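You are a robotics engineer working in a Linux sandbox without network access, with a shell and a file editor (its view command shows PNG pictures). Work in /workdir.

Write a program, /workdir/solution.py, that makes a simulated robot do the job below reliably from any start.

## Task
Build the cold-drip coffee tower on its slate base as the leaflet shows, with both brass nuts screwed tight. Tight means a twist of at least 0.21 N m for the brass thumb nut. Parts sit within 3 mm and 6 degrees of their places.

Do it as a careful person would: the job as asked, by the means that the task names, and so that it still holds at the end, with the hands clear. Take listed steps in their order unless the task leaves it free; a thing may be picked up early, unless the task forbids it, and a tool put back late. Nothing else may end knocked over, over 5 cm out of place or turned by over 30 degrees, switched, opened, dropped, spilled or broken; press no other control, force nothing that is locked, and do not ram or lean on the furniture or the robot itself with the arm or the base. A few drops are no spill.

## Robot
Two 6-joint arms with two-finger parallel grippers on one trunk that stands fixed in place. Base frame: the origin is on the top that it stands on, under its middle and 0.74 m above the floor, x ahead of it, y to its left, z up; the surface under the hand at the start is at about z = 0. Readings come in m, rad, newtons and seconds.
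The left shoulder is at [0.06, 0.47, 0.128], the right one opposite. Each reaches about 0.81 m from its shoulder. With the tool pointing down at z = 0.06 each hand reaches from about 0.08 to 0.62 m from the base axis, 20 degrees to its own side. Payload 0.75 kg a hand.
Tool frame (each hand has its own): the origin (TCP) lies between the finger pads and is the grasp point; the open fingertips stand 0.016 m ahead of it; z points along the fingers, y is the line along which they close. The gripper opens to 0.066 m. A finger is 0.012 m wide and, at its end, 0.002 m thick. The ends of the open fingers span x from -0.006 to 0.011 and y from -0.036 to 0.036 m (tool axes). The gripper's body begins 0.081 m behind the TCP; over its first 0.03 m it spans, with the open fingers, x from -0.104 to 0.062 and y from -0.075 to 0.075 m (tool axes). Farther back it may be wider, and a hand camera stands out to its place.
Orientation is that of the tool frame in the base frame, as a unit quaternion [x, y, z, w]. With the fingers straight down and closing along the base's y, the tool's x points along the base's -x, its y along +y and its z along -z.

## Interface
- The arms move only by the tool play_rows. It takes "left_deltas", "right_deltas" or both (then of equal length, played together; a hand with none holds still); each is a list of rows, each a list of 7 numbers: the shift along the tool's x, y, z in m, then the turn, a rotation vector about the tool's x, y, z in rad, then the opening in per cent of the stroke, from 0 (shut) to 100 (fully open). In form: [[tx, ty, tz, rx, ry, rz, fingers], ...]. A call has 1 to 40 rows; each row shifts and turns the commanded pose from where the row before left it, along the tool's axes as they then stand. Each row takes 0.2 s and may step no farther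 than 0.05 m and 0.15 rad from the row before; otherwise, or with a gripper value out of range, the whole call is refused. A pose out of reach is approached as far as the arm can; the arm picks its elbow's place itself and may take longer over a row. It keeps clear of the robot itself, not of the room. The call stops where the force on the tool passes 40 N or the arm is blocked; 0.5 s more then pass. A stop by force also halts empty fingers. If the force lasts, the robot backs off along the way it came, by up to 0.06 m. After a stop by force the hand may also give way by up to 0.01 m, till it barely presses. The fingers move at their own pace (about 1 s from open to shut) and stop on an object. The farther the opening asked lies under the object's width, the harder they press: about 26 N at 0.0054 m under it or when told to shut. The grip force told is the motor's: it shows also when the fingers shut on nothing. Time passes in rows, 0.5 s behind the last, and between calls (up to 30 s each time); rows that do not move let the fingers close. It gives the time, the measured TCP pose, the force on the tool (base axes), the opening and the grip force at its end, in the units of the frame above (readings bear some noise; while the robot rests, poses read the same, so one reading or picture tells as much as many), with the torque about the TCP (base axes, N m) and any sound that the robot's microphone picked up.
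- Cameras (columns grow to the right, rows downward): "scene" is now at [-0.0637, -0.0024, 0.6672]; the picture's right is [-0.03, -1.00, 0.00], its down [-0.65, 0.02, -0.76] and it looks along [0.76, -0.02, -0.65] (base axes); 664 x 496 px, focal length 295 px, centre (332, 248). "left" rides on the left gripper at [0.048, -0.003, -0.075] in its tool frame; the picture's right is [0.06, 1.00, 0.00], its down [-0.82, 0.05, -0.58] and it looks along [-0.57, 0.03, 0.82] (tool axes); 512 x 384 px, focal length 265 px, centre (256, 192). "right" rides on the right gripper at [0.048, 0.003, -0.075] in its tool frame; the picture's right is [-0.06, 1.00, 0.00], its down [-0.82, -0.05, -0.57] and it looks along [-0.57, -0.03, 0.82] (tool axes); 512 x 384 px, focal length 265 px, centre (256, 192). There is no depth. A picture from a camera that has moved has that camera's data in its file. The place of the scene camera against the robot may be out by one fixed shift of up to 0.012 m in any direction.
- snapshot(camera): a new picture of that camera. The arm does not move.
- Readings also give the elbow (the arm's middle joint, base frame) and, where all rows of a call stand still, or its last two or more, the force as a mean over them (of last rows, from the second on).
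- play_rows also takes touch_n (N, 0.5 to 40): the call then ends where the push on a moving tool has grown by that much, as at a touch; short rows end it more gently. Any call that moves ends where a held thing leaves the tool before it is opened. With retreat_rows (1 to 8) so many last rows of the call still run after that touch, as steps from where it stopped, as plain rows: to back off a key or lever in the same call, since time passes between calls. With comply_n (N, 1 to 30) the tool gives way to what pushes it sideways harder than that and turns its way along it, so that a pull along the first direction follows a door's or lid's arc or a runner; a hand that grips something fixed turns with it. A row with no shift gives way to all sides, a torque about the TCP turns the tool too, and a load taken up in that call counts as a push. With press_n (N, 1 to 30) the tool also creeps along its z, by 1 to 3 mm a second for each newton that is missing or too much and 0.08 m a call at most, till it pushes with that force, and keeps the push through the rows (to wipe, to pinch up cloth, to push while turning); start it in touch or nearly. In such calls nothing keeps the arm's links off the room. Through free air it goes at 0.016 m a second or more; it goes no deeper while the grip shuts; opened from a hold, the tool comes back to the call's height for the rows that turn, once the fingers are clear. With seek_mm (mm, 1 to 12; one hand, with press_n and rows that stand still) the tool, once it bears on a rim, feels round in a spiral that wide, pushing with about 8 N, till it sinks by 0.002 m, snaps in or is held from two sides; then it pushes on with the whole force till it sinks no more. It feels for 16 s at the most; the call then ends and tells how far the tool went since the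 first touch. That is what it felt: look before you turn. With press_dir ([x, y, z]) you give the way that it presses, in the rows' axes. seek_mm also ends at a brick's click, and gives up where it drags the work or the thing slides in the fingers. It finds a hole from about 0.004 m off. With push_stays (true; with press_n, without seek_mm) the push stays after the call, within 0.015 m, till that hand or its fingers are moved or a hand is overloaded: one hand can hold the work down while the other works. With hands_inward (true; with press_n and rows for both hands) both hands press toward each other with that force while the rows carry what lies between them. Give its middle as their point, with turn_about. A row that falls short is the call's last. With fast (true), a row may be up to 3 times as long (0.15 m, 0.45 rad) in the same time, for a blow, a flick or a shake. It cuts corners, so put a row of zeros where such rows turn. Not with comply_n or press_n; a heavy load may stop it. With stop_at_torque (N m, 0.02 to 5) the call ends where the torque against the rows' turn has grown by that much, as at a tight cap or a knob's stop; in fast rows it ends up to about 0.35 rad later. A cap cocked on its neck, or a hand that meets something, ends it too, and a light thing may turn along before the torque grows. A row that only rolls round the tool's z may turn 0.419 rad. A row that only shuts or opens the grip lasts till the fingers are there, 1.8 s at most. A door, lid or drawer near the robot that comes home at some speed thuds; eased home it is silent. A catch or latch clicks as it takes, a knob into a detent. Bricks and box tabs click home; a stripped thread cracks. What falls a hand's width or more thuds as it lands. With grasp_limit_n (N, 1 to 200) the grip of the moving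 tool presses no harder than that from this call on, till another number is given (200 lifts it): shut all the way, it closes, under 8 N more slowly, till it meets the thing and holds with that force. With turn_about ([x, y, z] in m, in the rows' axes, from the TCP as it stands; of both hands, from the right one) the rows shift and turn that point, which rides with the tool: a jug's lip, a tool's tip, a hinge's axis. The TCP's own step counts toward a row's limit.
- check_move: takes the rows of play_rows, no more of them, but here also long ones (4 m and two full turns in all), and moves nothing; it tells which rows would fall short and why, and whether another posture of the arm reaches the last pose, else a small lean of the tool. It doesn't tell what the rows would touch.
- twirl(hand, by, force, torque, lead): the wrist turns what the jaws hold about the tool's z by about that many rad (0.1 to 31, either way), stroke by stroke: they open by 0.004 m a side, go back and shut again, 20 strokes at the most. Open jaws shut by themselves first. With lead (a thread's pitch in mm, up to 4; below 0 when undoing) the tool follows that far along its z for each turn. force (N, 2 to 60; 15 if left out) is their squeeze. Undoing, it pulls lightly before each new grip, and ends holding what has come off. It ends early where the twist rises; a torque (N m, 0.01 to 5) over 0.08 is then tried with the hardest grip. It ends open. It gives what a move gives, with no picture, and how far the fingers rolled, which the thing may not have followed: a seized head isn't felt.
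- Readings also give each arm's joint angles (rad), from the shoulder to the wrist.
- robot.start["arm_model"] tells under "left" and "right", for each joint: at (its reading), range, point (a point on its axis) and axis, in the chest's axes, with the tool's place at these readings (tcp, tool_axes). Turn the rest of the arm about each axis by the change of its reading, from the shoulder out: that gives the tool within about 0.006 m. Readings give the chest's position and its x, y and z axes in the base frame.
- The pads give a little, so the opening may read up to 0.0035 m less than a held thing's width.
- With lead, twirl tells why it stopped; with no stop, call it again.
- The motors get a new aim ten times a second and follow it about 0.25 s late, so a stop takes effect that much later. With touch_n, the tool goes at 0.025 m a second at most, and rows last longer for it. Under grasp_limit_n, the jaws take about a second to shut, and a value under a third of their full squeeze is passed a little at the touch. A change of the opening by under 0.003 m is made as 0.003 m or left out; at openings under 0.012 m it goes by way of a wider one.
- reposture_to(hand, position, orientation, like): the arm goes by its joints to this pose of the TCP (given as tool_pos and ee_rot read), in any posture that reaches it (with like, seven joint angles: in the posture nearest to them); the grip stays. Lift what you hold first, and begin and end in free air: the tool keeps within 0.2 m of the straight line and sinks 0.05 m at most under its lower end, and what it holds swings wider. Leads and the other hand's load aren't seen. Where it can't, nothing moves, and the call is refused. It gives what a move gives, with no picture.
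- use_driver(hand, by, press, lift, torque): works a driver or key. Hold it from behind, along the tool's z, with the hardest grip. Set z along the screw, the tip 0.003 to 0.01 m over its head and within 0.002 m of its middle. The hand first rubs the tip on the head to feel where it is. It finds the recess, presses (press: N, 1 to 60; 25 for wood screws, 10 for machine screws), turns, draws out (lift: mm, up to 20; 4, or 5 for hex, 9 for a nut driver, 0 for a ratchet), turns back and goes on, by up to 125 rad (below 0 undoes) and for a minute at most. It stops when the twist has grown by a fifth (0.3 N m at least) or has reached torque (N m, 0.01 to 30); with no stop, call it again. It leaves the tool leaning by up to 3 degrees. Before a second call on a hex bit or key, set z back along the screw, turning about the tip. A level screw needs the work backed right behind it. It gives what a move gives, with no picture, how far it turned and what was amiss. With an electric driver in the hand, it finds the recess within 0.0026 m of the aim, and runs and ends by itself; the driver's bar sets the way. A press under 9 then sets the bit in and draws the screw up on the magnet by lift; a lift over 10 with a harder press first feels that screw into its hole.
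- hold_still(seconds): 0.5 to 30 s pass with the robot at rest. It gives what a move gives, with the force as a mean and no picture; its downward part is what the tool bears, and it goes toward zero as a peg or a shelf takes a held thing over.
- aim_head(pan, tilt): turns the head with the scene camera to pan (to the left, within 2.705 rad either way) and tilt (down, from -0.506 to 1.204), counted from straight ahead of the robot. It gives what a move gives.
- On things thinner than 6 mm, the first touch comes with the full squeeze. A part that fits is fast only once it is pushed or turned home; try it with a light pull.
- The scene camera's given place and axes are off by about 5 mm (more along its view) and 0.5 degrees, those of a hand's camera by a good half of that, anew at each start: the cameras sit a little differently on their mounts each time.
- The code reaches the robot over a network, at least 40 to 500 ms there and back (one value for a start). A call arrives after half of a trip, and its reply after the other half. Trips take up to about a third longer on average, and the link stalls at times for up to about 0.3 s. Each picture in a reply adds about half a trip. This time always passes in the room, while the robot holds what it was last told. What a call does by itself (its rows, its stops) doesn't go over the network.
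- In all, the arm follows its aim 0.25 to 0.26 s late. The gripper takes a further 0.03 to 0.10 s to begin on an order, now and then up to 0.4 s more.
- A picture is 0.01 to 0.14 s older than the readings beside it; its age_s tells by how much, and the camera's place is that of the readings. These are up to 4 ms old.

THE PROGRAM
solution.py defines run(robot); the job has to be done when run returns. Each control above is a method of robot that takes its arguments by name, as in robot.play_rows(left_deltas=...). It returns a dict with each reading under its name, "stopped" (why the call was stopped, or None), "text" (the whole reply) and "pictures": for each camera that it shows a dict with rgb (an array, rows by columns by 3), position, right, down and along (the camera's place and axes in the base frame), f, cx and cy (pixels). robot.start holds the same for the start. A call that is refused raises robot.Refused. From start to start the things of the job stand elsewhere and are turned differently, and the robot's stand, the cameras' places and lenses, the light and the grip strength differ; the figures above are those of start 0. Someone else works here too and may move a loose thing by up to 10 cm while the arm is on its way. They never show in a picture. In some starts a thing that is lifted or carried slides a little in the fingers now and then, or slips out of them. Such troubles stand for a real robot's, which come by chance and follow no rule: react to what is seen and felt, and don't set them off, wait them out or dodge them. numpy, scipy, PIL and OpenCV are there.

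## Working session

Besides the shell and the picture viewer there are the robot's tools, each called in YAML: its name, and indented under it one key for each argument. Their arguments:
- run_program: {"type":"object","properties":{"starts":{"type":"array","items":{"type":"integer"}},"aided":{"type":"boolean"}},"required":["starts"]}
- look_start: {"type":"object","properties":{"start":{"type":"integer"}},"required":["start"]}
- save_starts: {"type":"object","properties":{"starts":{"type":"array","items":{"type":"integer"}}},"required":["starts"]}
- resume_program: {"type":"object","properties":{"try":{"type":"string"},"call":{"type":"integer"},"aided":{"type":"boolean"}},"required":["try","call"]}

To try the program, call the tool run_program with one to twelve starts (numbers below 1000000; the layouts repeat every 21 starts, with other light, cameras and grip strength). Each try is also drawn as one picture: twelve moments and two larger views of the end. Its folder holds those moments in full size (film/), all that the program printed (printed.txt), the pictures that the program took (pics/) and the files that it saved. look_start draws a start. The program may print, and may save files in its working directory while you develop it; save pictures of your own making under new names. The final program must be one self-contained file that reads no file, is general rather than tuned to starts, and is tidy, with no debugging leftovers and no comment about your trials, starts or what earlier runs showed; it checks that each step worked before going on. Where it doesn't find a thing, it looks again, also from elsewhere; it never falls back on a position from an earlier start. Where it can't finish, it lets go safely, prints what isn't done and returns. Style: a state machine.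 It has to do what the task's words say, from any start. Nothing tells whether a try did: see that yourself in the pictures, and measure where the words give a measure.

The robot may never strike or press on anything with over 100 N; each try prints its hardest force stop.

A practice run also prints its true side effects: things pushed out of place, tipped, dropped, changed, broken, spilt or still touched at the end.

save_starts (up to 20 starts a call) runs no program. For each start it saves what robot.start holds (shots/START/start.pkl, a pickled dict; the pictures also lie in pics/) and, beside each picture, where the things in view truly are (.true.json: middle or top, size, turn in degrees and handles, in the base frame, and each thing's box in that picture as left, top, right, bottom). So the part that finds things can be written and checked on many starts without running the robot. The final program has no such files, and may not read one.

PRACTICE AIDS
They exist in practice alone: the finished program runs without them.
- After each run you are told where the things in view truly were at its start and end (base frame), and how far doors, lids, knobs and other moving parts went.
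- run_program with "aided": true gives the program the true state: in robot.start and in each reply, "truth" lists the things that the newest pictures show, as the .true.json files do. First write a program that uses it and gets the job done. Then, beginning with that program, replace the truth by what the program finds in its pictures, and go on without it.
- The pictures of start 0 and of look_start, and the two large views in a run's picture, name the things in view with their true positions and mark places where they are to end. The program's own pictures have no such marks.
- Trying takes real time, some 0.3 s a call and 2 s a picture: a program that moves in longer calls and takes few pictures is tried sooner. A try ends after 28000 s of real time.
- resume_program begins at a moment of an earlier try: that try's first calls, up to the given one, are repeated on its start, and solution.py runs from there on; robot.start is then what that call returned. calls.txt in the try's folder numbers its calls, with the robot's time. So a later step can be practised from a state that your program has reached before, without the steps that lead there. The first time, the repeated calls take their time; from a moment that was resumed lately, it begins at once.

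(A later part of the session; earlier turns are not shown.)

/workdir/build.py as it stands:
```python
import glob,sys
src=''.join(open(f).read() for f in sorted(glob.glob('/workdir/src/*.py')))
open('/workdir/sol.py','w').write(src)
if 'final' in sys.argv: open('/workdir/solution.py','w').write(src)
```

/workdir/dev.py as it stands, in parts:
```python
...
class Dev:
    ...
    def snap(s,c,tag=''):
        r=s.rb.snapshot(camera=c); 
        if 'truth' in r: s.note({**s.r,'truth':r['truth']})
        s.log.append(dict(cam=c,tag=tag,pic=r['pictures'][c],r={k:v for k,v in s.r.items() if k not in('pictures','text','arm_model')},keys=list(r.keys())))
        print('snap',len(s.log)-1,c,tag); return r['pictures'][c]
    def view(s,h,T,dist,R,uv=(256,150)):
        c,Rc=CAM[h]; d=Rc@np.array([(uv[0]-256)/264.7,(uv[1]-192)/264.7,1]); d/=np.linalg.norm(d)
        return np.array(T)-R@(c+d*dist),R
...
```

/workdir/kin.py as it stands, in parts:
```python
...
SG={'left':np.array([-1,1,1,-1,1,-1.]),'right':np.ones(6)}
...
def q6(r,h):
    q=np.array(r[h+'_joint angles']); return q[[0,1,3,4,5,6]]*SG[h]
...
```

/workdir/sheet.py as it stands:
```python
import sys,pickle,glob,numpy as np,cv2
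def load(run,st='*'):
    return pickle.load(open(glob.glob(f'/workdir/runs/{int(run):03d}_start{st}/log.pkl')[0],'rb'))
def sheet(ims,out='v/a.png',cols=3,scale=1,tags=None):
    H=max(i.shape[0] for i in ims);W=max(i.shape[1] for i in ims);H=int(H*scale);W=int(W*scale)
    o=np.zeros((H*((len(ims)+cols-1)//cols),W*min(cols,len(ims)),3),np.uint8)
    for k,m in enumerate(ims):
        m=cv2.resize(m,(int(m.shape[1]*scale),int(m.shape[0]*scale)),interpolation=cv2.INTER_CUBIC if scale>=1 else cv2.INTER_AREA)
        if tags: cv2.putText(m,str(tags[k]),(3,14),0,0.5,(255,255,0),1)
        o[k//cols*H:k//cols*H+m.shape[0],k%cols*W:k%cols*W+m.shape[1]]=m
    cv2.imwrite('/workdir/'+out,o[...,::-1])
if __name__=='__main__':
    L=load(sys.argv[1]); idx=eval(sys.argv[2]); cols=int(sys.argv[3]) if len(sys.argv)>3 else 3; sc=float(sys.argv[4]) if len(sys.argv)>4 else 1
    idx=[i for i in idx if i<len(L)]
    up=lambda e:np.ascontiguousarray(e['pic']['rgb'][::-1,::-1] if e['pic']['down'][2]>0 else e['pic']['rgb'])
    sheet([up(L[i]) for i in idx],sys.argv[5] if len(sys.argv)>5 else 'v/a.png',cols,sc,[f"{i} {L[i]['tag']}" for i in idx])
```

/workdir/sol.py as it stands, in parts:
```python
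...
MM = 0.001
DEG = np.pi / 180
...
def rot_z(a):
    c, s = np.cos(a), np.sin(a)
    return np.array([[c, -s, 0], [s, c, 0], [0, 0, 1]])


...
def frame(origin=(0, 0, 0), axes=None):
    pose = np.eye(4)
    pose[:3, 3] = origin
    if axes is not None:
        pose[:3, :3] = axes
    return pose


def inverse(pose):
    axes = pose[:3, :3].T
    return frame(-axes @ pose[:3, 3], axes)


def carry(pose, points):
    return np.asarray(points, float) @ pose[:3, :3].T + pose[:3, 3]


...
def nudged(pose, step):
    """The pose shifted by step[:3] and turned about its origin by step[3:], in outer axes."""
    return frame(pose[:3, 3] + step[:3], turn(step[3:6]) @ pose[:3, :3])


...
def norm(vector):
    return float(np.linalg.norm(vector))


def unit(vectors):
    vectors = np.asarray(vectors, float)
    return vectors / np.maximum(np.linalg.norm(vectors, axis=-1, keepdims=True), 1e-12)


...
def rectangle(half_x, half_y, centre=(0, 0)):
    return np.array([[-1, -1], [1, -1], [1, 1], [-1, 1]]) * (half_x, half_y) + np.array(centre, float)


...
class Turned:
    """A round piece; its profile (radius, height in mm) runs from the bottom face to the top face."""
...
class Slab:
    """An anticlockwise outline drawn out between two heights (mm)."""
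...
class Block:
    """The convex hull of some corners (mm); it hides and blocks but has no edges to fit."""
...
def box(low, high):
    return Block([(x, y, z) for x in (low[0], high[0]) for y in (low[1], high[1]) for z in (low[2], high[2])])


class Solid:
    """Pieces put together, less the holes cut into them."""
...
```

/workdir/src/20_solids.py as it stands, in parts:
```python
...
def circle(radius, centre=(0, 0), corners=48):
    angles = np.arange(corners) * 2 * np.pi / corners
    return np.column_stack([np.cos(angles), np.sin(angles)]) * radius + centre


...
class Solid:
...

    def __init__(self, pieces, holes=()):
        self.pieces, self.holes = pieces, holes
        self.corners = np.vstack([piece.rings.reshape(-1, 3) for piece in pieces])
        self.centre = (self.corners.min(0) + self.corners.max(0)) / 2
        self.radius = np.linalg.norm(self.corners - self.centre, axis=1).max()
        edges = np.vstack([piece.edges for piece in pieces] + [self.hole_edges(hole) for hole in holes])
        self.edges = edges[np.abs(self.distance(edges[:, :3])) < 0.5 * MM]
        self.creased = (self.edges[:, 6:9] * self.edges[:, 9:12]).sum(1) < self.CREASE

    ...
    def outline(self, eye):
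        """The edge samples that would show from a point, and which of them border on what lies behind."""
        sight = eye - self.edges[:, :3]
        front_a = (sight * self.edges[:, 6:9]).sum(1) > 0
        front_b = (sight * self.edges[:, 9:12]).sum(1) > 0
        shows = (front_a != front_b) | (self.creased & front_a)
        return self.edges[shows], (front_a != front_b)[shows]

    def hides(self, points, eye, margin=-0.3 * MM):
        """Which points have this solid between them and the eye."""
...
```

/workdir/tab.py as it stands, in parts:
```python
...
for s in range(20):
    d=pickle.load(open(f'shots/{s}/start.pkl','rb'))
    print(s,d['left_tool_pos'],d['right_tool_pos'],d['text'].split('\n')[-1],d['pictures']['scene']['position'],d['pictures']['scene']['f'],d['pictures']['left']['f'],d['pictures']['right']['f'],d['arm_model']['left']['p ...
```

View /workdir/v/a.png

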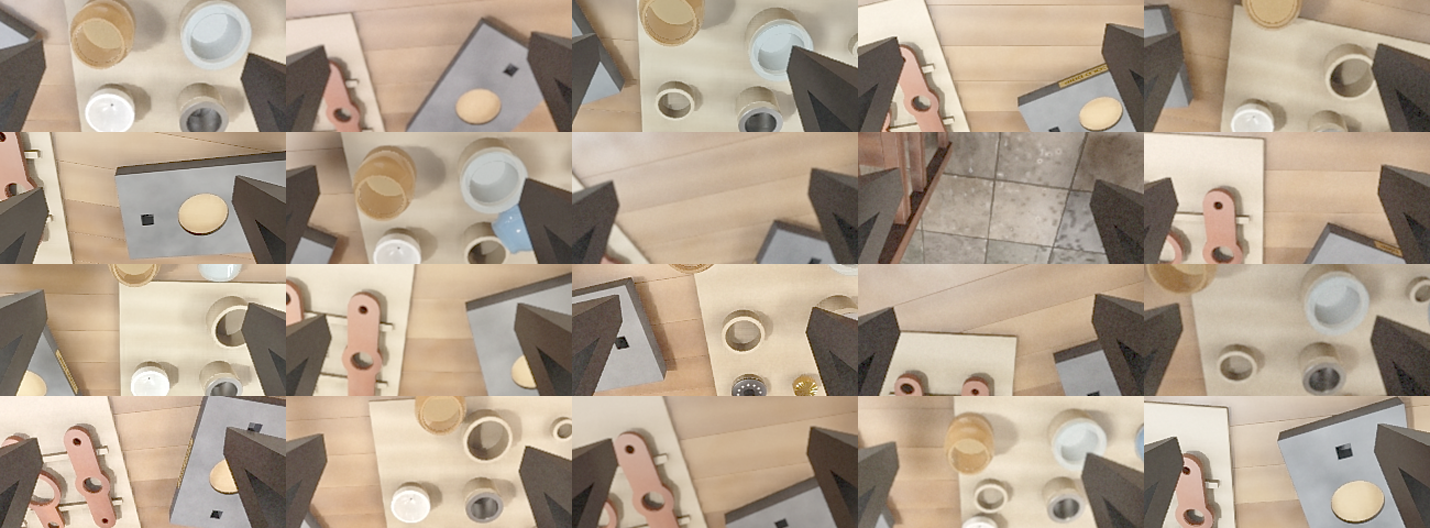

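```bash
cd /workdir && cat > src/30_fitting.py <<'E'
# ---------------------------------------------------------------- fitting solids to pictures

class View:
    """One picture, prepared for finding edges. Solids are given to it in the camera's frame."""

    def __init__(self, picture):
        self.rgb = picture["rgb"]
        self.focal = picture["f"]
        self.centre = np.array([picture["cx"], picture["cy"]]) - 0.5
        self.size = np.array(self.rgb.shape[1::-1])
        logs = np.log(cv2.GaussianBlur(self.rgb.astype(np.float32), (0, 0), 0.8) + 25)
        tones = logs @ np.array([[0.33, 0.34, 0.33], [1.3, -1.3, 0], [0.55, 0.55, -1.1]], np.float32).T
        self.slopes = [cv2.Sobel(tones, cv2.CV_32F, dx, 1 - dx, scale=1 / 8) for dx in (1, 0)]

    def project(self, points):
        return points[..., :2] / np.maximum(points[..., 2:], 1e-3) * self.focal + self.centre

    def ray(self, pixels):
        flat = (np.asarray(pixels, float) - self.centre) / self.focal
        return unit(np.concatenate([flat, np.ones_like(flat[..., :1])], axis=-1))

    def contains(self, points, border=3):
        pixels = self.project(points)
        return (points[:, 2] > 0.015) & (pixels > border).all(1) & (pixels < self.size - 1 - border).all(1)

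    def edge_strength(self, pixels, normals):
        """How clearly an edge runs square to the normals at these pixels (samples by places)."""
        grid = pixels.astype(np.float32)
        gx, gy = (cv2.remap(slope, grid, None, cv2.INTER_LINEAR) for slope in self.slopes)
        nx, ny = (normals[:, k, None, None].astype(np.float32) for k in (0, 1))
        across = np.sqrt(np.square(gx * nx + gy * ny).sum(2))
        along = np.sqrt(np.square(gx * ny - gy * nx).sum(2))
        return np.maximum(across - 0.7 * along, 0)


class Trace:
    """The edges of a solid that show in a view, past the screens (solid, pose) that stand before it."""

    def __init__(self, view, solid, pose, screens=()):
        self.view = view
        eye = inverse(pose)[:3, 3]
        edges, border = solid.outline(eye)
        points = carry(pose, edges[:, :3])
        keep = np.flatnonzero(view.contains(points))
        keep = keep[~solid.hides(edges[keep, :3], eye)]
        for screen, place in screens:
            back = inverse(place)
            keep = keep[~screen.hides(carry(back, points[keep]), back[:3, 3], screen.halo)]
        self.edges, self.border = edges[keep], border[keep]
        self.place(pose)

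    def place(self, pose):
        self.points = carry(pose, self.edges[:, :3])
        self.pixels = self.view.project(self.points)
        reach = self.edges[:, 3:6] @ pose[:3, :3].T * self.edges[:, 12:]
        run = self.view.project(self.points + reach) - self.pixels
        self.lengths = np.minimum(np.linalg.norm(run, axis=1), 8)
        self.normals = unit(run)[:, ::-1] * (1, -1)

    def peaks(self, reach):
        """Offsets and weights of the edges found along each sample's normal."""
        steps = np.arange(-reach - 1, reach + 2, dtype=float)
        if not len(self.edges):
            return np.zeros((0, len(steps) - 2)), np.zeros((0, len(steps) - 2))
        places = self.pixels[:, None] + self.normals[:, None] * steps[:, None]
        strength = self.view.edge_strength(places, self.normals)
        before, here, after = strength[:, :-2], strength[:, 1:-1], strength[:, 2:]
        peak = (here > before) & (here >= after)
        offsets = steps[1:-1] + np.where(peak, 0.5 * (after - before) / (2 * here - before - after + 1e-9), 0)
        return offsets, peak * here ** 2 / (here ** 2 + 0.025 ** 2)

    def gearing(self):
        """Pixels along the normal for each unit of shift and turn in the camera's frame."""
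        depth = self.points[:, 2:]
        push = np.column_stack([self.normals, -(self.normals * self.points[:, :2] / depth).sum(1)])
        push *= self.view.focal / depth
        return np.hstack([push, np.cross(self.points, push)])

    def support(self):
        """The share of the traced length that has an edge on it, and that length in pixels."""
        offsets, weights = self.peaks(2)
        found = (weights * np.exp(-0.5 * (offsets / 1.1) ** 2)).max(1, initial=0)
        lengths = self.lengths * np.where(self.border, 1, 0.5)
        return float(found @ lengths / (lengths.sum() + 10)), float(lengths.sum())


@dataclass
class Sighting:
    """A solid in a view; pose(x) is where the unknowns x put it in the camera's frame."""
    view: View
    solid: Solid
    pose: callable
    screens: list = ()


def pose_gearing(pose_of, x):
    here = pose_of(x)
    back = inverse(here)
    columns = []
    for step in np.eye(len(x)) * 1e-5:
        change = pose_of(x + step) @ back
        columns.append([*change[:3, 3], change[2, 1], change[0, 2], change[1, 0]])
    return here, np.array(columns).T / 1e-5


def fit(sightings, spread, start=None, reaches=(8, 4, 2)):
    """The unknowns (about zero, give or take spread) that best lay the solids' edges on the pictures'."""
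    spread = np.asarray(spread, float)
    prior = np.linalg.inv(spread) if spread.ndim == 2 else np.diag(spread ** -2.0)
    x = np.zeros(len(prior)) if start is None else np.array(start, float)
    for reach in reaches:
        traces, gearings = [], []
        for sighting in sightings:
            pose, gearing = pose_gearing(sighting.pose, x)
            traces.append(Trace(sighting.view, sighting.solid, pose, sighting.screens))
            gearings.append(traces[-1].gearing() @ gearing)
        offsets, weights = (np.vstack(found) for found in zip(*(t.peaks(reach + 2) for t in traces)))
        gearing, lengths = np.vstack(gearings), np.concatenate([t.lengths for t in traces])
        change = np.zeros(len(x))
        for blur in np.geomspace(max(reach / 2, 0.8), max(reach / 5, 0.7), 6):
            belief = weights * np.exp(-0.5 * ((offsets - (gearing @ change)[:, None]) / blur) ** 2)
            total = belief.sum(1)
            targets = (belief * offsets).sum(1) / (total + 1e-9)
            weighted = gearing.T * (total / (total + 0.2) * lengths / 8 / blur ** 2)
            information = weighted @ gearing + prior
            change = np.linalg.solve(information, weighted @ targets - prior @ x)
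        x += change
    for trace, sighting in zip(traces, sightings):
        trace.place(sighting.pose(x))
    return x, np.linalg.inv(information), traces


def best_shift(trace, reach):
    """The shift in pixels, up to reach, that puts most of a trace on edges."""
    if not len(trace.edges):
        return np.zeros(2)
    offsets, weights = trace.peaks(int(reach * 1.42) + 2)
    found = cv2.GaussianBlur(weights.astype(np.float32), (5, 1), 1.2)
    span = np.arange(-reach, reach + 1, 1.5)
    shifts = np.stack(np.meshgrid(span, span), -1).reshape(-1, 2)
    columns = np.round(trace.normals @ shifts.T + found.shape[1] // 2).astype(int)
    scores = trace.lengths @ np.take_along_axis(found, columns, 1)
    return shifts[np.argmax(scores * (1 - 0.1 * (shifts ** 2).sum(1) / reach ** 2))]


E
python3 - <<'E'
import re
s=open('/workdir/src/20_solids.py').read()
s=s.replace('''    def __init__(self, pieces, holes=()):
        self.pieces, self.holes = pieces, holes
''','''    def __init__(self, pieces, holes=(), halo=0.5 * MM):
        self.pieces, self.holes, self.halo = pieces, holes, halo
''')
open('/workdir/src/20_solids.py','w').write(s)
E
python3 build.py
cat > fingercal.py <<'E'
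from sol import *
import pickle
from kin import pose
from scipy.optimize import least_squares
from sheet import *
np.set_printoptions(precision=2,suppress=True,linewidth=200)
D=[]
def add(key,h,r,c):
    p,R=pose(r,h)
    T=inverse(frame(p,R))@frame(c['position'],np.array([c['right'],c['down'],c['along']]).T)
    D.append(dict(key=key,h=h,T=T,v=View(c),w=r[h+'_gripper_width']))
for s in range(20):
    d=pickle.load(open(f'shots/{s}/start.pkl','rb'))
    for h in ('left','right'): add((s,h),h,d,d['pictures'][h])
L=load(6)
for i in (8,9,10): add((0,'right'),'right',L[i]['r'],L[i]['pic'])
for d in D:
    d['T']=[e for e in D if e['h']==d['h']][0]['T']
keys=sorted({d['key'] for d in D})
# finger (+y side), y measured from the half opening. A: near tip corner, B: far tip corner, C far inner edge, Dd near outer edge
th=np.array([8.,0,15, -3,15, -16,0,  16,12.])
def segs(th,w):
    A=np.array([th[0],th[1],th[2]]);B=np.array([th[3],th[1],th[4]]);C=np.array([th[5],th[6],-30]);Dd=np.array([th[7],th[8],-20])
    A2=A+[0,1.5,0]
    out=[]
    for sg in(1,-1):
        for a,b,t in ((A,B,np.linspace(.25,.8,6)),(B,C,np.linspace(.05,.9,25)),(A2,Dd,np.linspace(.06,.8,25))):
            P=(a+(b-a)*t[:,None]+[0,w*500,0])*[1,sg,1]*MM; out.append(np.c_[P,np.tile(unit(b-a)*[1,sg,1],(len(t),1))])
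    return np.vstack(out)
X={k:np.zeros(6) for k in keys}
def proj(d,th,x):
    S=segs(th,d['w']); T=inverse(nudged(d['T'],x)); u=d['v'].project(carry(T,S[:,:3])); u2=d['v'].project(carry(T,S[:,:3]+S[:,3:]*1e-3))
    return u,unit(u2-u)[:,::-1]*(1,-1)
def measure(d,u,n,R):
    t=np.arange(-R,R+1.); g=(u[:,None]+n[:,None]*t[:,None]).astype(np.float32)
    im=np.log(cv2.GaussianBlur(d['v'].rgb.astype(np.float32).mean(2),(0,0),0.8)+60)
    pr=cv2.remap(im,g,None,cv2.INTER_LINEAR,borderMode=cv2.BORDER_REPLICATE)
    sign=np.r_[[1]*6,[1]*25,[-1]*25]; sign=np.r_[sign,-sign]
    gr=(pr[:,2:]-pr[:,:-2])*sign[:,None]*SG
    k=gr[:,1:-1].argmax(1)+1; i=np.arange(len(u)); a,b,c=gr[i,k-1],gr[i,k],gr[i,k+1]
    return u+n*(t[1:-1][k]+np.clip(0.5*(c-a)/(2*b-a-c+1e-9),-1,1))[:,None], (b>0.12)&(u>3).all(1)&(u<[508,380]).all(1)
u,n=proj(D[0],th,np.zeros(6)); SG=1 if n[10,0]<0 else -1
for it,R in enumerate((30,20,10,5,4,3)):
    M=[]
    for d in D:
        u,n=proj(d,th,X[d['key']]); M.append((*measure(d,u,n,R),n))
    def res(z):
        t=z[:9]; r=[]
        for d,(m,ok,n) in zip(D,M):
            k=keys.index(d['key']); u,_=proj(d,t,z[9+6*k:15+6*k]*[MM,MM,MM,DEG,DEG,DEG]); r.append(((u-m)*n).sum(1)*ok/2)
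        return np.concatenate(r+[(z[9:].reshape(-1,6)/[3,3,3,.3,.3,.3]).ravel()*.5,[(t[1])*.3]])
    z=np.r_[th,np.concatenate([X[k]/[MM,MM,MM,DEG,DEG,DEG] for k in keys])]
    sp=np.zeros((len(res(z)),len(z)),bool); sp[:,:9]=1
    for j,d in enumerate(D):
        k=keys.index(d['key']); sp[112*j:112*j+112,9+6*k:15+6*k]=1
    sp[112*len(D)+np.arange(len(z)-9),9+np.arange(len(z)-9)]=1
    o=least_squares(res,z,loss='soft_l1',f_scale=.3,jac_sparsity=sp,max_nfev=15); z=o.x; th=z[:9]
    for k,key in enumerate(keys): X[key]=z[9+6*k:15+6*k]*[MM,MM,MM,DEG,DEG,DEG]
    print(R,th,np.median(abs(o.fun[:112*len(D)]))*2)
Z=z[9:].reshape(-1,6)
for h in('left','right'):
    m=[k[1]==h for k in keys]; print(h,Z[m].mean(0),Z[m].std(0),abs(Z[m]).max(0))
print(Z[:6],Z[-2:])
ims=[]
for d in D[:3]+D[-3:]:
    m=(255*(d['v'].rgb/255.)**.5).astype(np.uint8); u,n=proj(d,th,X[d['key']])
    for p in u: cv2.circle(m,tuple(np.round(p).astype(int)),1,(0,255,0),-1)
    ims.append(m)
sheet(ims)
pickle.dump((X,{d['h']:d['T'] for d in D}),open('mounts.pkl','wb'))
E
time python3 fingercal.py
```

```text
30 [  8.99   0.27  16.43  -1.05  14.48 -16.29   4.21  17.48  13.36] 0.44584412325164585
20 [  9.52  -0.02  15.58  -0.26  15.93 -17.11   4.68  16.61  17.23] 0.11938983700980832
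10 [  9.54   0.    15.72  -0.26  15.87 -17.24   4.75  16.43  18.34] 0.09739923750945179
5 [  9.56   0.04  15.77  -0.28  15.87 -17.07   4.71  16.48  18.24] 0.08659317208881748
4 [  9.57   0.04  15.78  -0.28  15.86 -17.03   4.7   16.49  18.24] 0.0849209717277366
3 [  9.54   0.06  15.81  -0.32  15.88 -16.98   4.67  16.54  17.97] 0.08262545591078849
left [ 0.71  1.17 -0.03  0.1   0.14 -0.29] [2.51 1.88 4.35 0.46 0.4  0.27] [ 4.73  6.31 12.59  1.58  1.39  1.05]
right [-0.76 -0.5  -0.23  0.08 -0.03  0.14] [2.31 1.51 2.39 0.09 0.13 0.16] [4.67 3.49 5.29 0.2  0.31 0.45]
[[ 0.08 -1.43  5.94 -0.14 -0.05 -0.5 ]
 [-2.55 -1.52  3.78 -0.   -0.08  0.42]
 [ 0.77  6.31  0.13 -0.16 -0.04 -0.38]
 [-4.67 -2.13  2.94  0.14 -0.2   0.24]
 [-0.36  2.64  0.41  0.08 -0.1  -0.18]
 [ 3.09 -0.58 -1.04  0.01  0.1   0.15]] [[ 2.48  1.89 -1.97 -0.34 -0.04 -0.22]
 [-0.37  0.84  0.64 -0.11 -0.01  0.19]]
real	0m20.694s
user	0m20.319s
sys	0m0.472s
```

View /workdir/v/a.png

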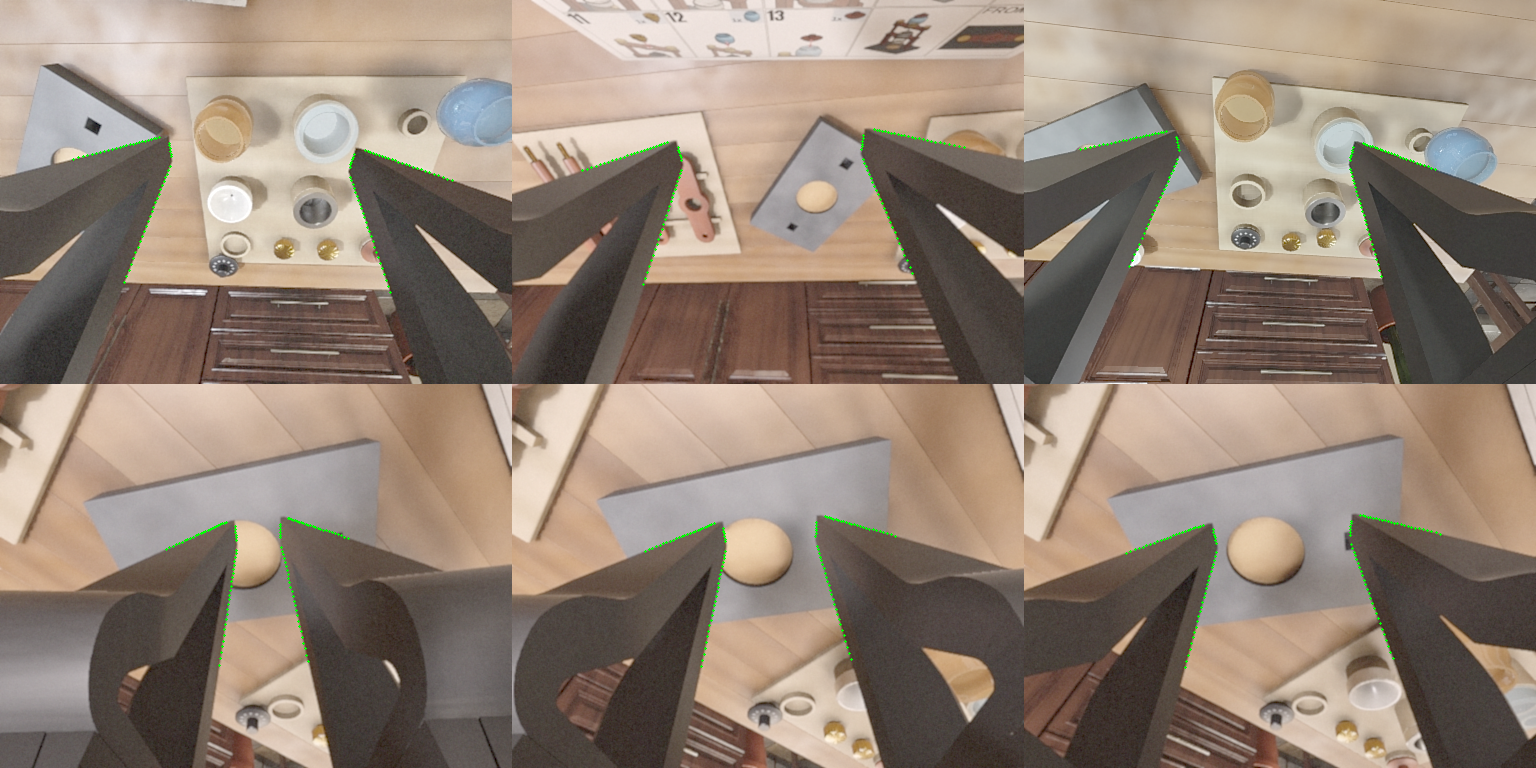

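```bash
cd /workdir
cat > src/25_things.py <<'E'
# ---------------------------------------------------------------- the things (mm)

FINGER = [(9.6, 0, 16), (-0.4, 0, 16), (9.6, 1.6, 16), (-0.4, 1.6, 16), (16.6, 18, -20), (-13.5, 18, -20),
          (22, 6, -45), (-22.5, 6, -45), (22, 29, -45), (-22.5, 29, -45), (-17, 4.7, -30)]
KNUCKLE = ((-25, 6, -81), (25, 42, -44))


def finger_solid(side):
    flip = np.array([1, side, 1])
    return Solid([Block(FINGER * flip), box(*(KNUCKLE * flip))], halo=1.0 * MM)


FINGERS = {side: finger_solid(side) for side in (1, -1)}
POST_X = 65.0
BASE = Solid([Slab(rectangle(95, 60), 0, 26)],
             [Turned([(26, 22), (26, 26), (26, 30)])]
             + [Slab(rectangle(7.3, 7.3, (x, 0)), 6, 26) for x in (-POST_X, POST_X)])
BOARD = Solid([Slab(rectangle(140, 130), 0, 8)])


E
python3 build.py
cat > vt.py <<'E'
# offline vision tools
from sol import *
import pickle,json,glob
from sheet import sheet,load
import kin
np.set_printoptions(precision=2,suppress=True,linewidth=200)
def campose(c): 
    A=np.array([c['right'],c['down'],c['along']]).T; u,_,v=np.linalg.svd(A); return frame(c['position'],u@v)
def fingers(mount,w):
    return [(FINGERS[s],inverse(mount)@frame((0,s*w/2,0))) for s in (1,-1)]
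def draw(view,traces,scale=1,gamma=0.7,cols=None):
    m=cv2.resize((255*(view.rgb/255.)**gamma).astype(np.uint8),None,fx=scale,fy=scale,interpolation=cv2.INTER_CUBIC)
    for k,t in enumerate(traces):
        for p,b in zip(t.pixels,t.border):
            x,y=np.round((p+.5)*scale-.5).astype(int)
            if 0<=x<m.shape[1] and 0<=y<m.shape[0]: m[y:y+1+(scale>2),x:x+1+(scale>2)]=(0,255,0) if b else (255,0,255)
    return m
MX,MT=pickle.load(open('/workdir/mounts.pkl','rb'))
def mount(s,h): return nudged(MT[h],MX[(s,h)])
E
cat > camerr.py <<'E'
from vt import *
W={0:[(BASE,frame((.469,-.029,0),rot_z(146*DEG))),(BOARD,frame((.481,-.306,0),rot_z(93*DEG))),(BOARD,frame((.492,.249,0),rot_z(92*DEG)))],
   19:[(BASE,frame((.485,-.042,0),rot_z(161*DEG))),(BOARD,frame((.478,-.321,0),rot_z(108*DEG))),(BOARD,frame((.484,.247,0),rot_z(92*DEG)))]}
out={}
for s in (0,19):
    L=load(8,s); ims=[]; out[s]=[]
    for i,e in enumerate(L):
        h=e['cam']; v=View(e['pic']); q=kin.q6(e['r'],h); tool=campose(e['pic'])@inverse(MT[h]); M=mount(s,h); scr=fingers(M,.0659)
        S=[Sighting(v,so,(lambda x,P=P:inverse(nudged(tool,x)@M)@P),scr) for so,P in W[s]]
        best=None
        for k in range(6):
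            x0=np.r_[0,0,0,np.random.default_rng(k).normal(size=3)*2*DEG*(k>0)]
            x,C,tr=fit(S,[.008]*3+[.06]*3,x0,reaches=(24,14,8,4,2)); sc=sum(a*b for a,b in (t.support() for t in tr))
            if best is None or sc>best[0]: best=sc,x,C,tr
        sc,x,C,tr=best; tot=sum(t.support()[1] for t in tr)
        print(s,i,h[0],q,'mm',x[:3]*1000,'deg(tool)',tool[:3,:3].T@x[3:]/DEG,'sd',(np.sqrt(np.diag(C))*[1e3,1e3,1e3,57,57,57]).max().round(1),'%.2f %d'%(sc/max(tot,1),tot))
        out[s].append((h,q,tool,x,C,sc/max(tot,1)))
        ims.append(draw(v,tr))
    if s==0: sheet(ims[:4]+ims[22:27])
pickle.dump(out,open('camerr.pkl','wb'))
E
time python3 camerr.py | grep -E "^0 "
```

```text
0 0 r [ 0.5  -0.13  2.    0.11  0.8  -0.22] mm [ 3.79  0.77 -2.87] deg(tool) [ 1.5   3.34 -1.46] sd 2.2 0.30 1057
0 1 r [ 0.76  0.26  1.36 -0.1   1.16 -1.31] mm [ 4.59 -4.89 -4.05] deg(tool) [-1.96  1.16  0.09] sd 0.4 0.67 1477
0 2 r [ 0.57  0.41  1.08  0.01  1.65 -0.15] mm [-1.81 -1.47  2.96] deg(tool) [2.8  3.07 1.17] sd 0.6 0.31 1049
0 3 r [ 0.83  0.32  1.48 -0.05  1.    0.15] mm [ 11.01  -5.12 -10.85] deg(tool) [-1.73  7.08  0.6 ] sd 0.8 0.19 1471
0 4 r [ 0.71 -0.02  1.94 -0.14  0.71  0.29] mm [-3.35 -1.71 -1.7 ] deg(tool) [ 3.    1.62 -0.29] sd 0.8 0.63 1061
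0 5 r [ 0.49  0.14  1.53 -0.04  1.16 -1.27] mm [ 1.73 -2.42 -1.54] deg(tool) [-1.56  1.98 -0.24] sd 0.3 0.73 1577
0 6 r [0.8  0.39 1.19 0.1  1.36 1.06] mm [ 6.79 -6.54 -0.56] deg(tool) [2.82 0.41 0.1 ] sd 0.3 0.63 1639
0 7 r [0.76 0.21 1.44 0.   1.25 0.94] mm [-0.48 -5.1  -6.94] deg(tool) [ 2.3  -1.31  0.14] sd 0.4 0.56 1389
0 8 r [0.7  0.38 1.07 0.12 1.42 2.21] mm [ 6.52  2.22 -8.17] deg(tool) [ 1.41 -5.19  0.53] sd 0.7 0.68 1209
0 9 r [0.79 0.29 1.28 0.13 1.28 2.23] mm [ 8.66 -4.23 -0.51] deg(tool) [ 2.24 -3.33  0.29] sd 0.5 0.60 1324
0 10 r [0.57 0.21 1.35 0.01 1.5  0.06] mm [-3.24 -0.86  1.51] deg(tool) [2.98 1.57 1.09] sd 0.7 0.79 1006
0 11 r [ 0.66  0.04  1.65  0.07  1.07 -1.84] mm [ 1.62 -3.97 -4.42] deg(tool) [-2.41  0.43 -0.23] sd 0.4 0.67 1408
0 12 r [ 0.9   0.29  1.41 -0.09  1.16  1.95] mm [ 9.12 -7.5   1.64] deg(tool) [ 2.59 -1.66 -0.14] sd 0.5 0.59 1249
0 13 r [ 0.25 -0.04  2.07  0.79  0.56  2.56] mm [ 1.41  4.   -4.77] deg(tool) [ 0.48 -2.9  -0.55] sd 0.2 0.50 1679
0 14 r [0.49 0.6  0.71 0.02 1.89 0.08] mm [ 0.92  2.36 -4.13] deg(tool) [3.41 2.07 1.4 ] sd 0.7 0.20 853
0 15 r [ 0.62  0.21  1.54  0.05  1.31 -0.45] mm [-2.72 -7.95 -9.62] deg(tool) [2.17 1.15 0.1 ] sd 1.6 0.28 1396
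0 16 r [ 0.39  0.2   1.56  0.1   1.16 -0.35] mm [-11.01 -17.38   4.67] deg(tool) [ 2.66  3.42 -0.93] sd 2.7 0.25 740
0 17 r [ 0.8   0.42  1.2  -0.02  1.36  0.17] mm [ 9.09 -4.12  2.18] deg(tool) [1.82 3.78 0.06] sd 0.5 0.64 1451
0 18 r [ 0.8   0.37  1.44 -0.16  0.93  1.26] mm [ 0.18 -1.53  0.19] deg(tool) [ 3.47 -1.46 -0.27] sd 0.5 0.67 1277
0 19 r [ 0.79  0.3   1.4  -0.11  1.18  0.61] mm [ 4.78 -4.23  5.18] deg(tool) [ 2.92  2.3  -0.53] sd 0.7 0.64 1214
0 20 r [ 0.51  0.45  1.03 -0.03  1.74 -0.43] mm [ 8.84 -3.62  0.02] deg(tool) [-0.41  2.98  0.28] sd 0.6 0.74 1161
0 21 r [0.64 0.37 1.24 0.   1.42 0.03] mm [12.88 -4.32 -3.38] deg(tool) [ 0.44  3.7  -1.25] sd 0.7 0.52 1115
0 22 l [-0.94  0.46  1.28  0.3   1.03 -0.69] mm [ 2.69  9.18 -1.93] deg(tool) [2.27 2.63 0.12] sd 0.5 0.76 1050
0 23 l [-0.77  0.59  0.97  0.09  1.38 -0.45] mm [-6.17  8.92 -0.44] deg(tool) [ 4.05 -0.69  0.84] sd 0.8 0.59 998
0 24 l [-0.65  0.36  1.24 -0.01  1.37 -0.92] mm [0.34 1.4  4.74] deg(tool) [0.71 8.05 0.77] sd 1.5 0.34 987
0 25 l [-0.65  0.26  1.39  0.01  1.2  -0.04] mm [ 6.43 -3.46  2.94] deg(tool) [3.67 4.09 1.16] sd 1.8 0.31 1192
0 26 l [-0.72  0.38  1.39  0.06  0.95 -0.13] mm [1.72 6.73 0.46] deg(tool) [ 2.98  0.84 -0.28] sd 0.7 0.62 1090
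0 27 l [-0.91  0.26  1.76  0.71  0.56  1.6 ] mm [ -3.6   13.43 -20.48] deg(tool) [-0.01  2.58 -2.26] sd 0.7 0.49 1491
0 28 l [-0.86  0.31  1.49  0.35  0.87  1.95] mm [-0.16 10.81 -5.36] deg(tool) [-0.51 -2.83 -0.87] sd 0.6 0.75 1411
0 29 l [-0.68  0.16  1.46 -0.01  1.23 -0.83] mm [-3.17 -1.15 -0.22] deg(tool) [1.53 4.12 0.22] sd 0.9 0.38 1148
0 30 l [-0.88  0.57  0.99  0.18  1.26 -1.16] mm [-2.41  8.85 -2.82] deg(tool) [1.59 2.95 1.17] sd 0.5 0.61 1229
0 31 l [-0.56  0.04  1.71 -0.26  1.03 -1.99] mm [ 3.41  1.93 12.73] deg(tool) [-2.97 -0.56  0.71] sd 3.0 0.30 857
0 32 l [-0.76  0.03  1.81  0.27  0.89 -0.61] mm [-6.09  2.93  2.4 ] deg(tool) [-0.33 -0.08  0.57] sd 0.8 0.43 1102
0 33 l [-0.55  0.02  1.86 -0.05  0.84  0.12] mm [5.44 9.24 3.6 ] deg(tool) [ 3.15 -2.36  0.84] sd 1.6 0.22 938
0 34 l [-0.58  0.08  1.53 -0.04  1.39  0.25] mm [ 5.91 -6.21  4.78] deg(tool) [4.99 1.36 1.76] sd 1.3 0.44 1116
0 35 l [-0.6   0.65  0.7  -0.03  1.73  0.31] mm [-0.27  3.52  2.91] deg(tool) [ 4.4  -1.75  3.13] sd 0.9 0.41 1340
0 36 l [-0.74  0.21  1.6   0.11  0.99 -1.25] mm [ -5.91   5.06 -12.34] deg(tool) [2.58 0.3  0.12] sd 1.0 0.61 815
0 37 l [-0.57  0.42  1.24 -0.07  1.24  0.27] mm [ 5.61  5.37 -2.46] deg(tool) [ 4.88 -2.52  0.77] sd 1.5 0.38 1202
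0 38 l [-0.72  0.21  1.55  0.17  1.12 -0.56] mm [3.09 0.16 0.34] deg(tool) [1.77 3.36 0.95] sd 0.8 0.59 873
0 39 l [-0.69  0.24  1.36  0.02  1.49 -0.29] mm [ 1.31 -6.8  12.09] deg(tool) [2.16 4.34 1.91] sd 1.2 0.45 1128
0 40 l [-0.86  0.75  0.62  0.01  1.71 -0.05] mm [-0.75  4.95  2.84] deg(tool) [4.28 0.69 2.75] sd 0.5 0.65 1592
0 41 l [-0.7  -0.06  1.85 -0.08  0.88 -2.45] mm [ 1.88 -0.3   6.72] deg(tool) [-3.06  2.23 -1.78] sd 2.8 0.37 865
0 42 l [-0.78 -0.    1.94  0.23  0.45  2.31] mm [-7.7  12.4  -7.69] deg(tool) [-0.05  2.72 -1.7 ] sd 1.2 0.45 1476
0 43 l [-0.34 -0.05  2.02 -0.52  0.79  1.03] mm [16.02 15.94 -8.43] deg(tool) [-3.41  0.85  3.24] sd 1.5 0.35 988
real	0m38.031s
user	0m38.010s
sys	0m0.187s
```

View /workdir/v/a.png

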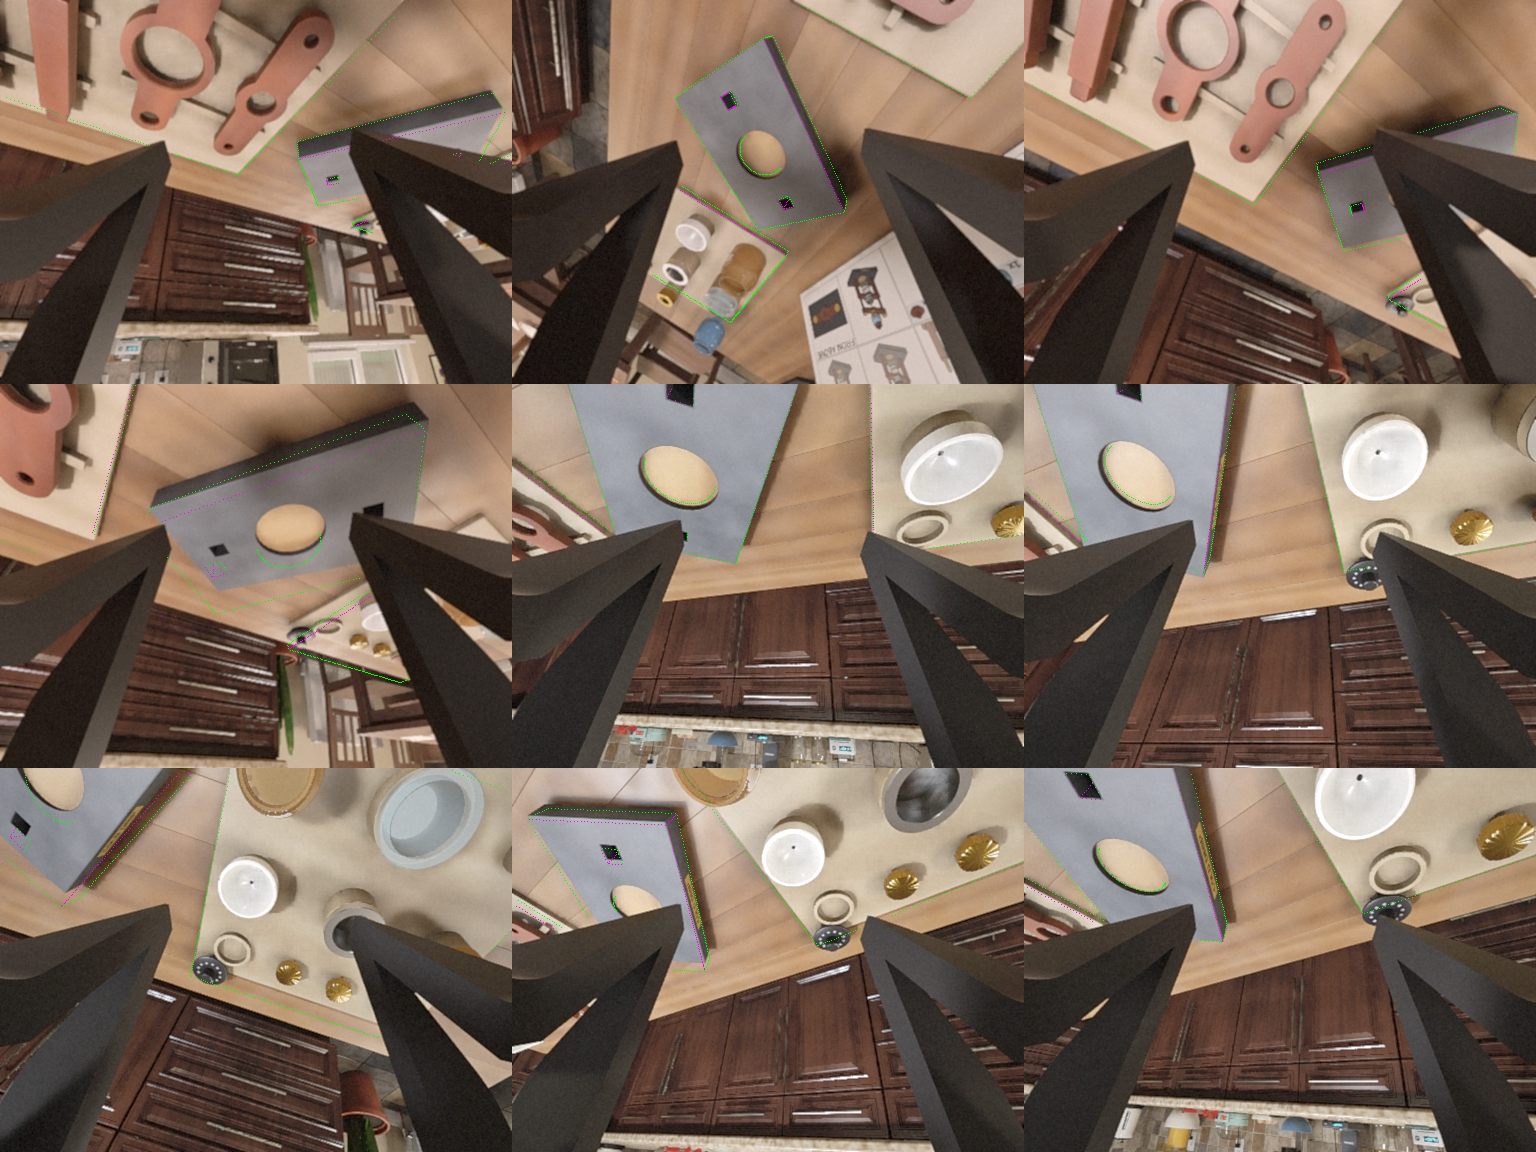

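```bash
cd /workdir && sed -i 's/Turned(\[(26, 22), (26, 26), (26, 30)\])/Turned([(25, 21), (25, 26)])/' src/25_things.py && python3 build.py && cat >> vt.py <<'E'
def ortho(view,cam,P,z,xr,yr,s=4):
    xs=np.arange(xr[0],xr[1],1/s); ys=np.arange(yr[1],yr[0],-1/s); X,Y=np.meshgrid(xs,ys)
    Q=np.stack([X,Y,X*0+z],-1)*MM; u=view.project(carry(inverse(cam)@P,Q.reshape(-1,3))).reshape(*X.shape,2).astype(np.float32)
    m=cv2.remap((255*(view.rgb/255.)**.7).astype(np.uint8),u,None,cv2.INTER_CUBIC)
    for x in range(int(np.ceil(xr[0]/10))*10,xr[1],10):
        m[::6,int((x-xr[0])*s)]=(0,255,255)
        if x%20==0: cv2.putText(m,str(x),(int((x-xr[0])*s)+1,12),0,.4,(0,0,255),1)
    for y in range(int(np.floor(yr[0]/10))*10+10,yr[1]+1,10):
        m[int((yr[1]-y)*s),::6]=(0,255,255)
        if y%20==0: cv2.putText(m,str(y),(0,int((yr[1]-y)*s)-1),0,.4,(0,0,255),1)
    return m
def register(e,s,W,n=12):
    h=e['cam']; v=View(e['pic']); tool=campose(e['pic'])@inverse(MT[h]); M=mount(s,h); scr=fingers(M,e['r'][h+'_gripper_width'])
    S=[Sighting(v,so,(lambda x,P=P:inverse(nudged(tool,x)@M)@P),scr) for so,P in W]; best=None
    for k in range(n):
        x0=np.r_[0,0,0,np.random.default_rng(k).normal(size=3)*2*DEG*(k>0)]
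        x,C,tr=fit(S,[.008]*3+[.06]*3,x0,reaches=(24,14,8,4,2)); sc=sum(a*b for a,b in (t.support() for t in tr))
        if best is None or sc>best[0]: best=sc,x,C,tr
    return v,nudged(tool,best[1])@M,best
W0=[(BASE,frame((.469,-.029,0),rot_z(146*DEG))),(BOARD,frame((.481,-.306,0),rot_z(93*DEG))),(BOARD,frame((.492,.249,0),rot_z(92*DEG)))]
E
python3 - <<'E'
from vt import *
L=load(8,0); ims=[]
v,cam,b=register(L[20],0,W0); print(b[0])
ims.append(ortho(v,cam,frame((.481,-.306,0),rot_z(3*DEG)),26,(-125,125),(-10,140),3))
v,cam,b=register(L[10],0,W0); print(b[0])
ims.append(ortho(v,cam,frame((.481,-.306,0),rot_z(3*DEG)),26,(-125,125),(-10,140),3))
v,cam,b=register(L[1],0,W0); print(b[0])
ims.append(ortho(v,cam,W0[0][1],26,(-125,125),(-75,75),3))
v,cam,b=register(load(5)[0],0,W0,30); print(b[0])
ims.append(ortho(v,cam,frame((.481,-.306,0),rot_z(3*DEG)),30,(-125,125),(-140,10),3))
sheet(ims,cols=2)
E
```

```text
877.1959659214158
819.7525977513692
999.6492828307969
355.20607657193904
```

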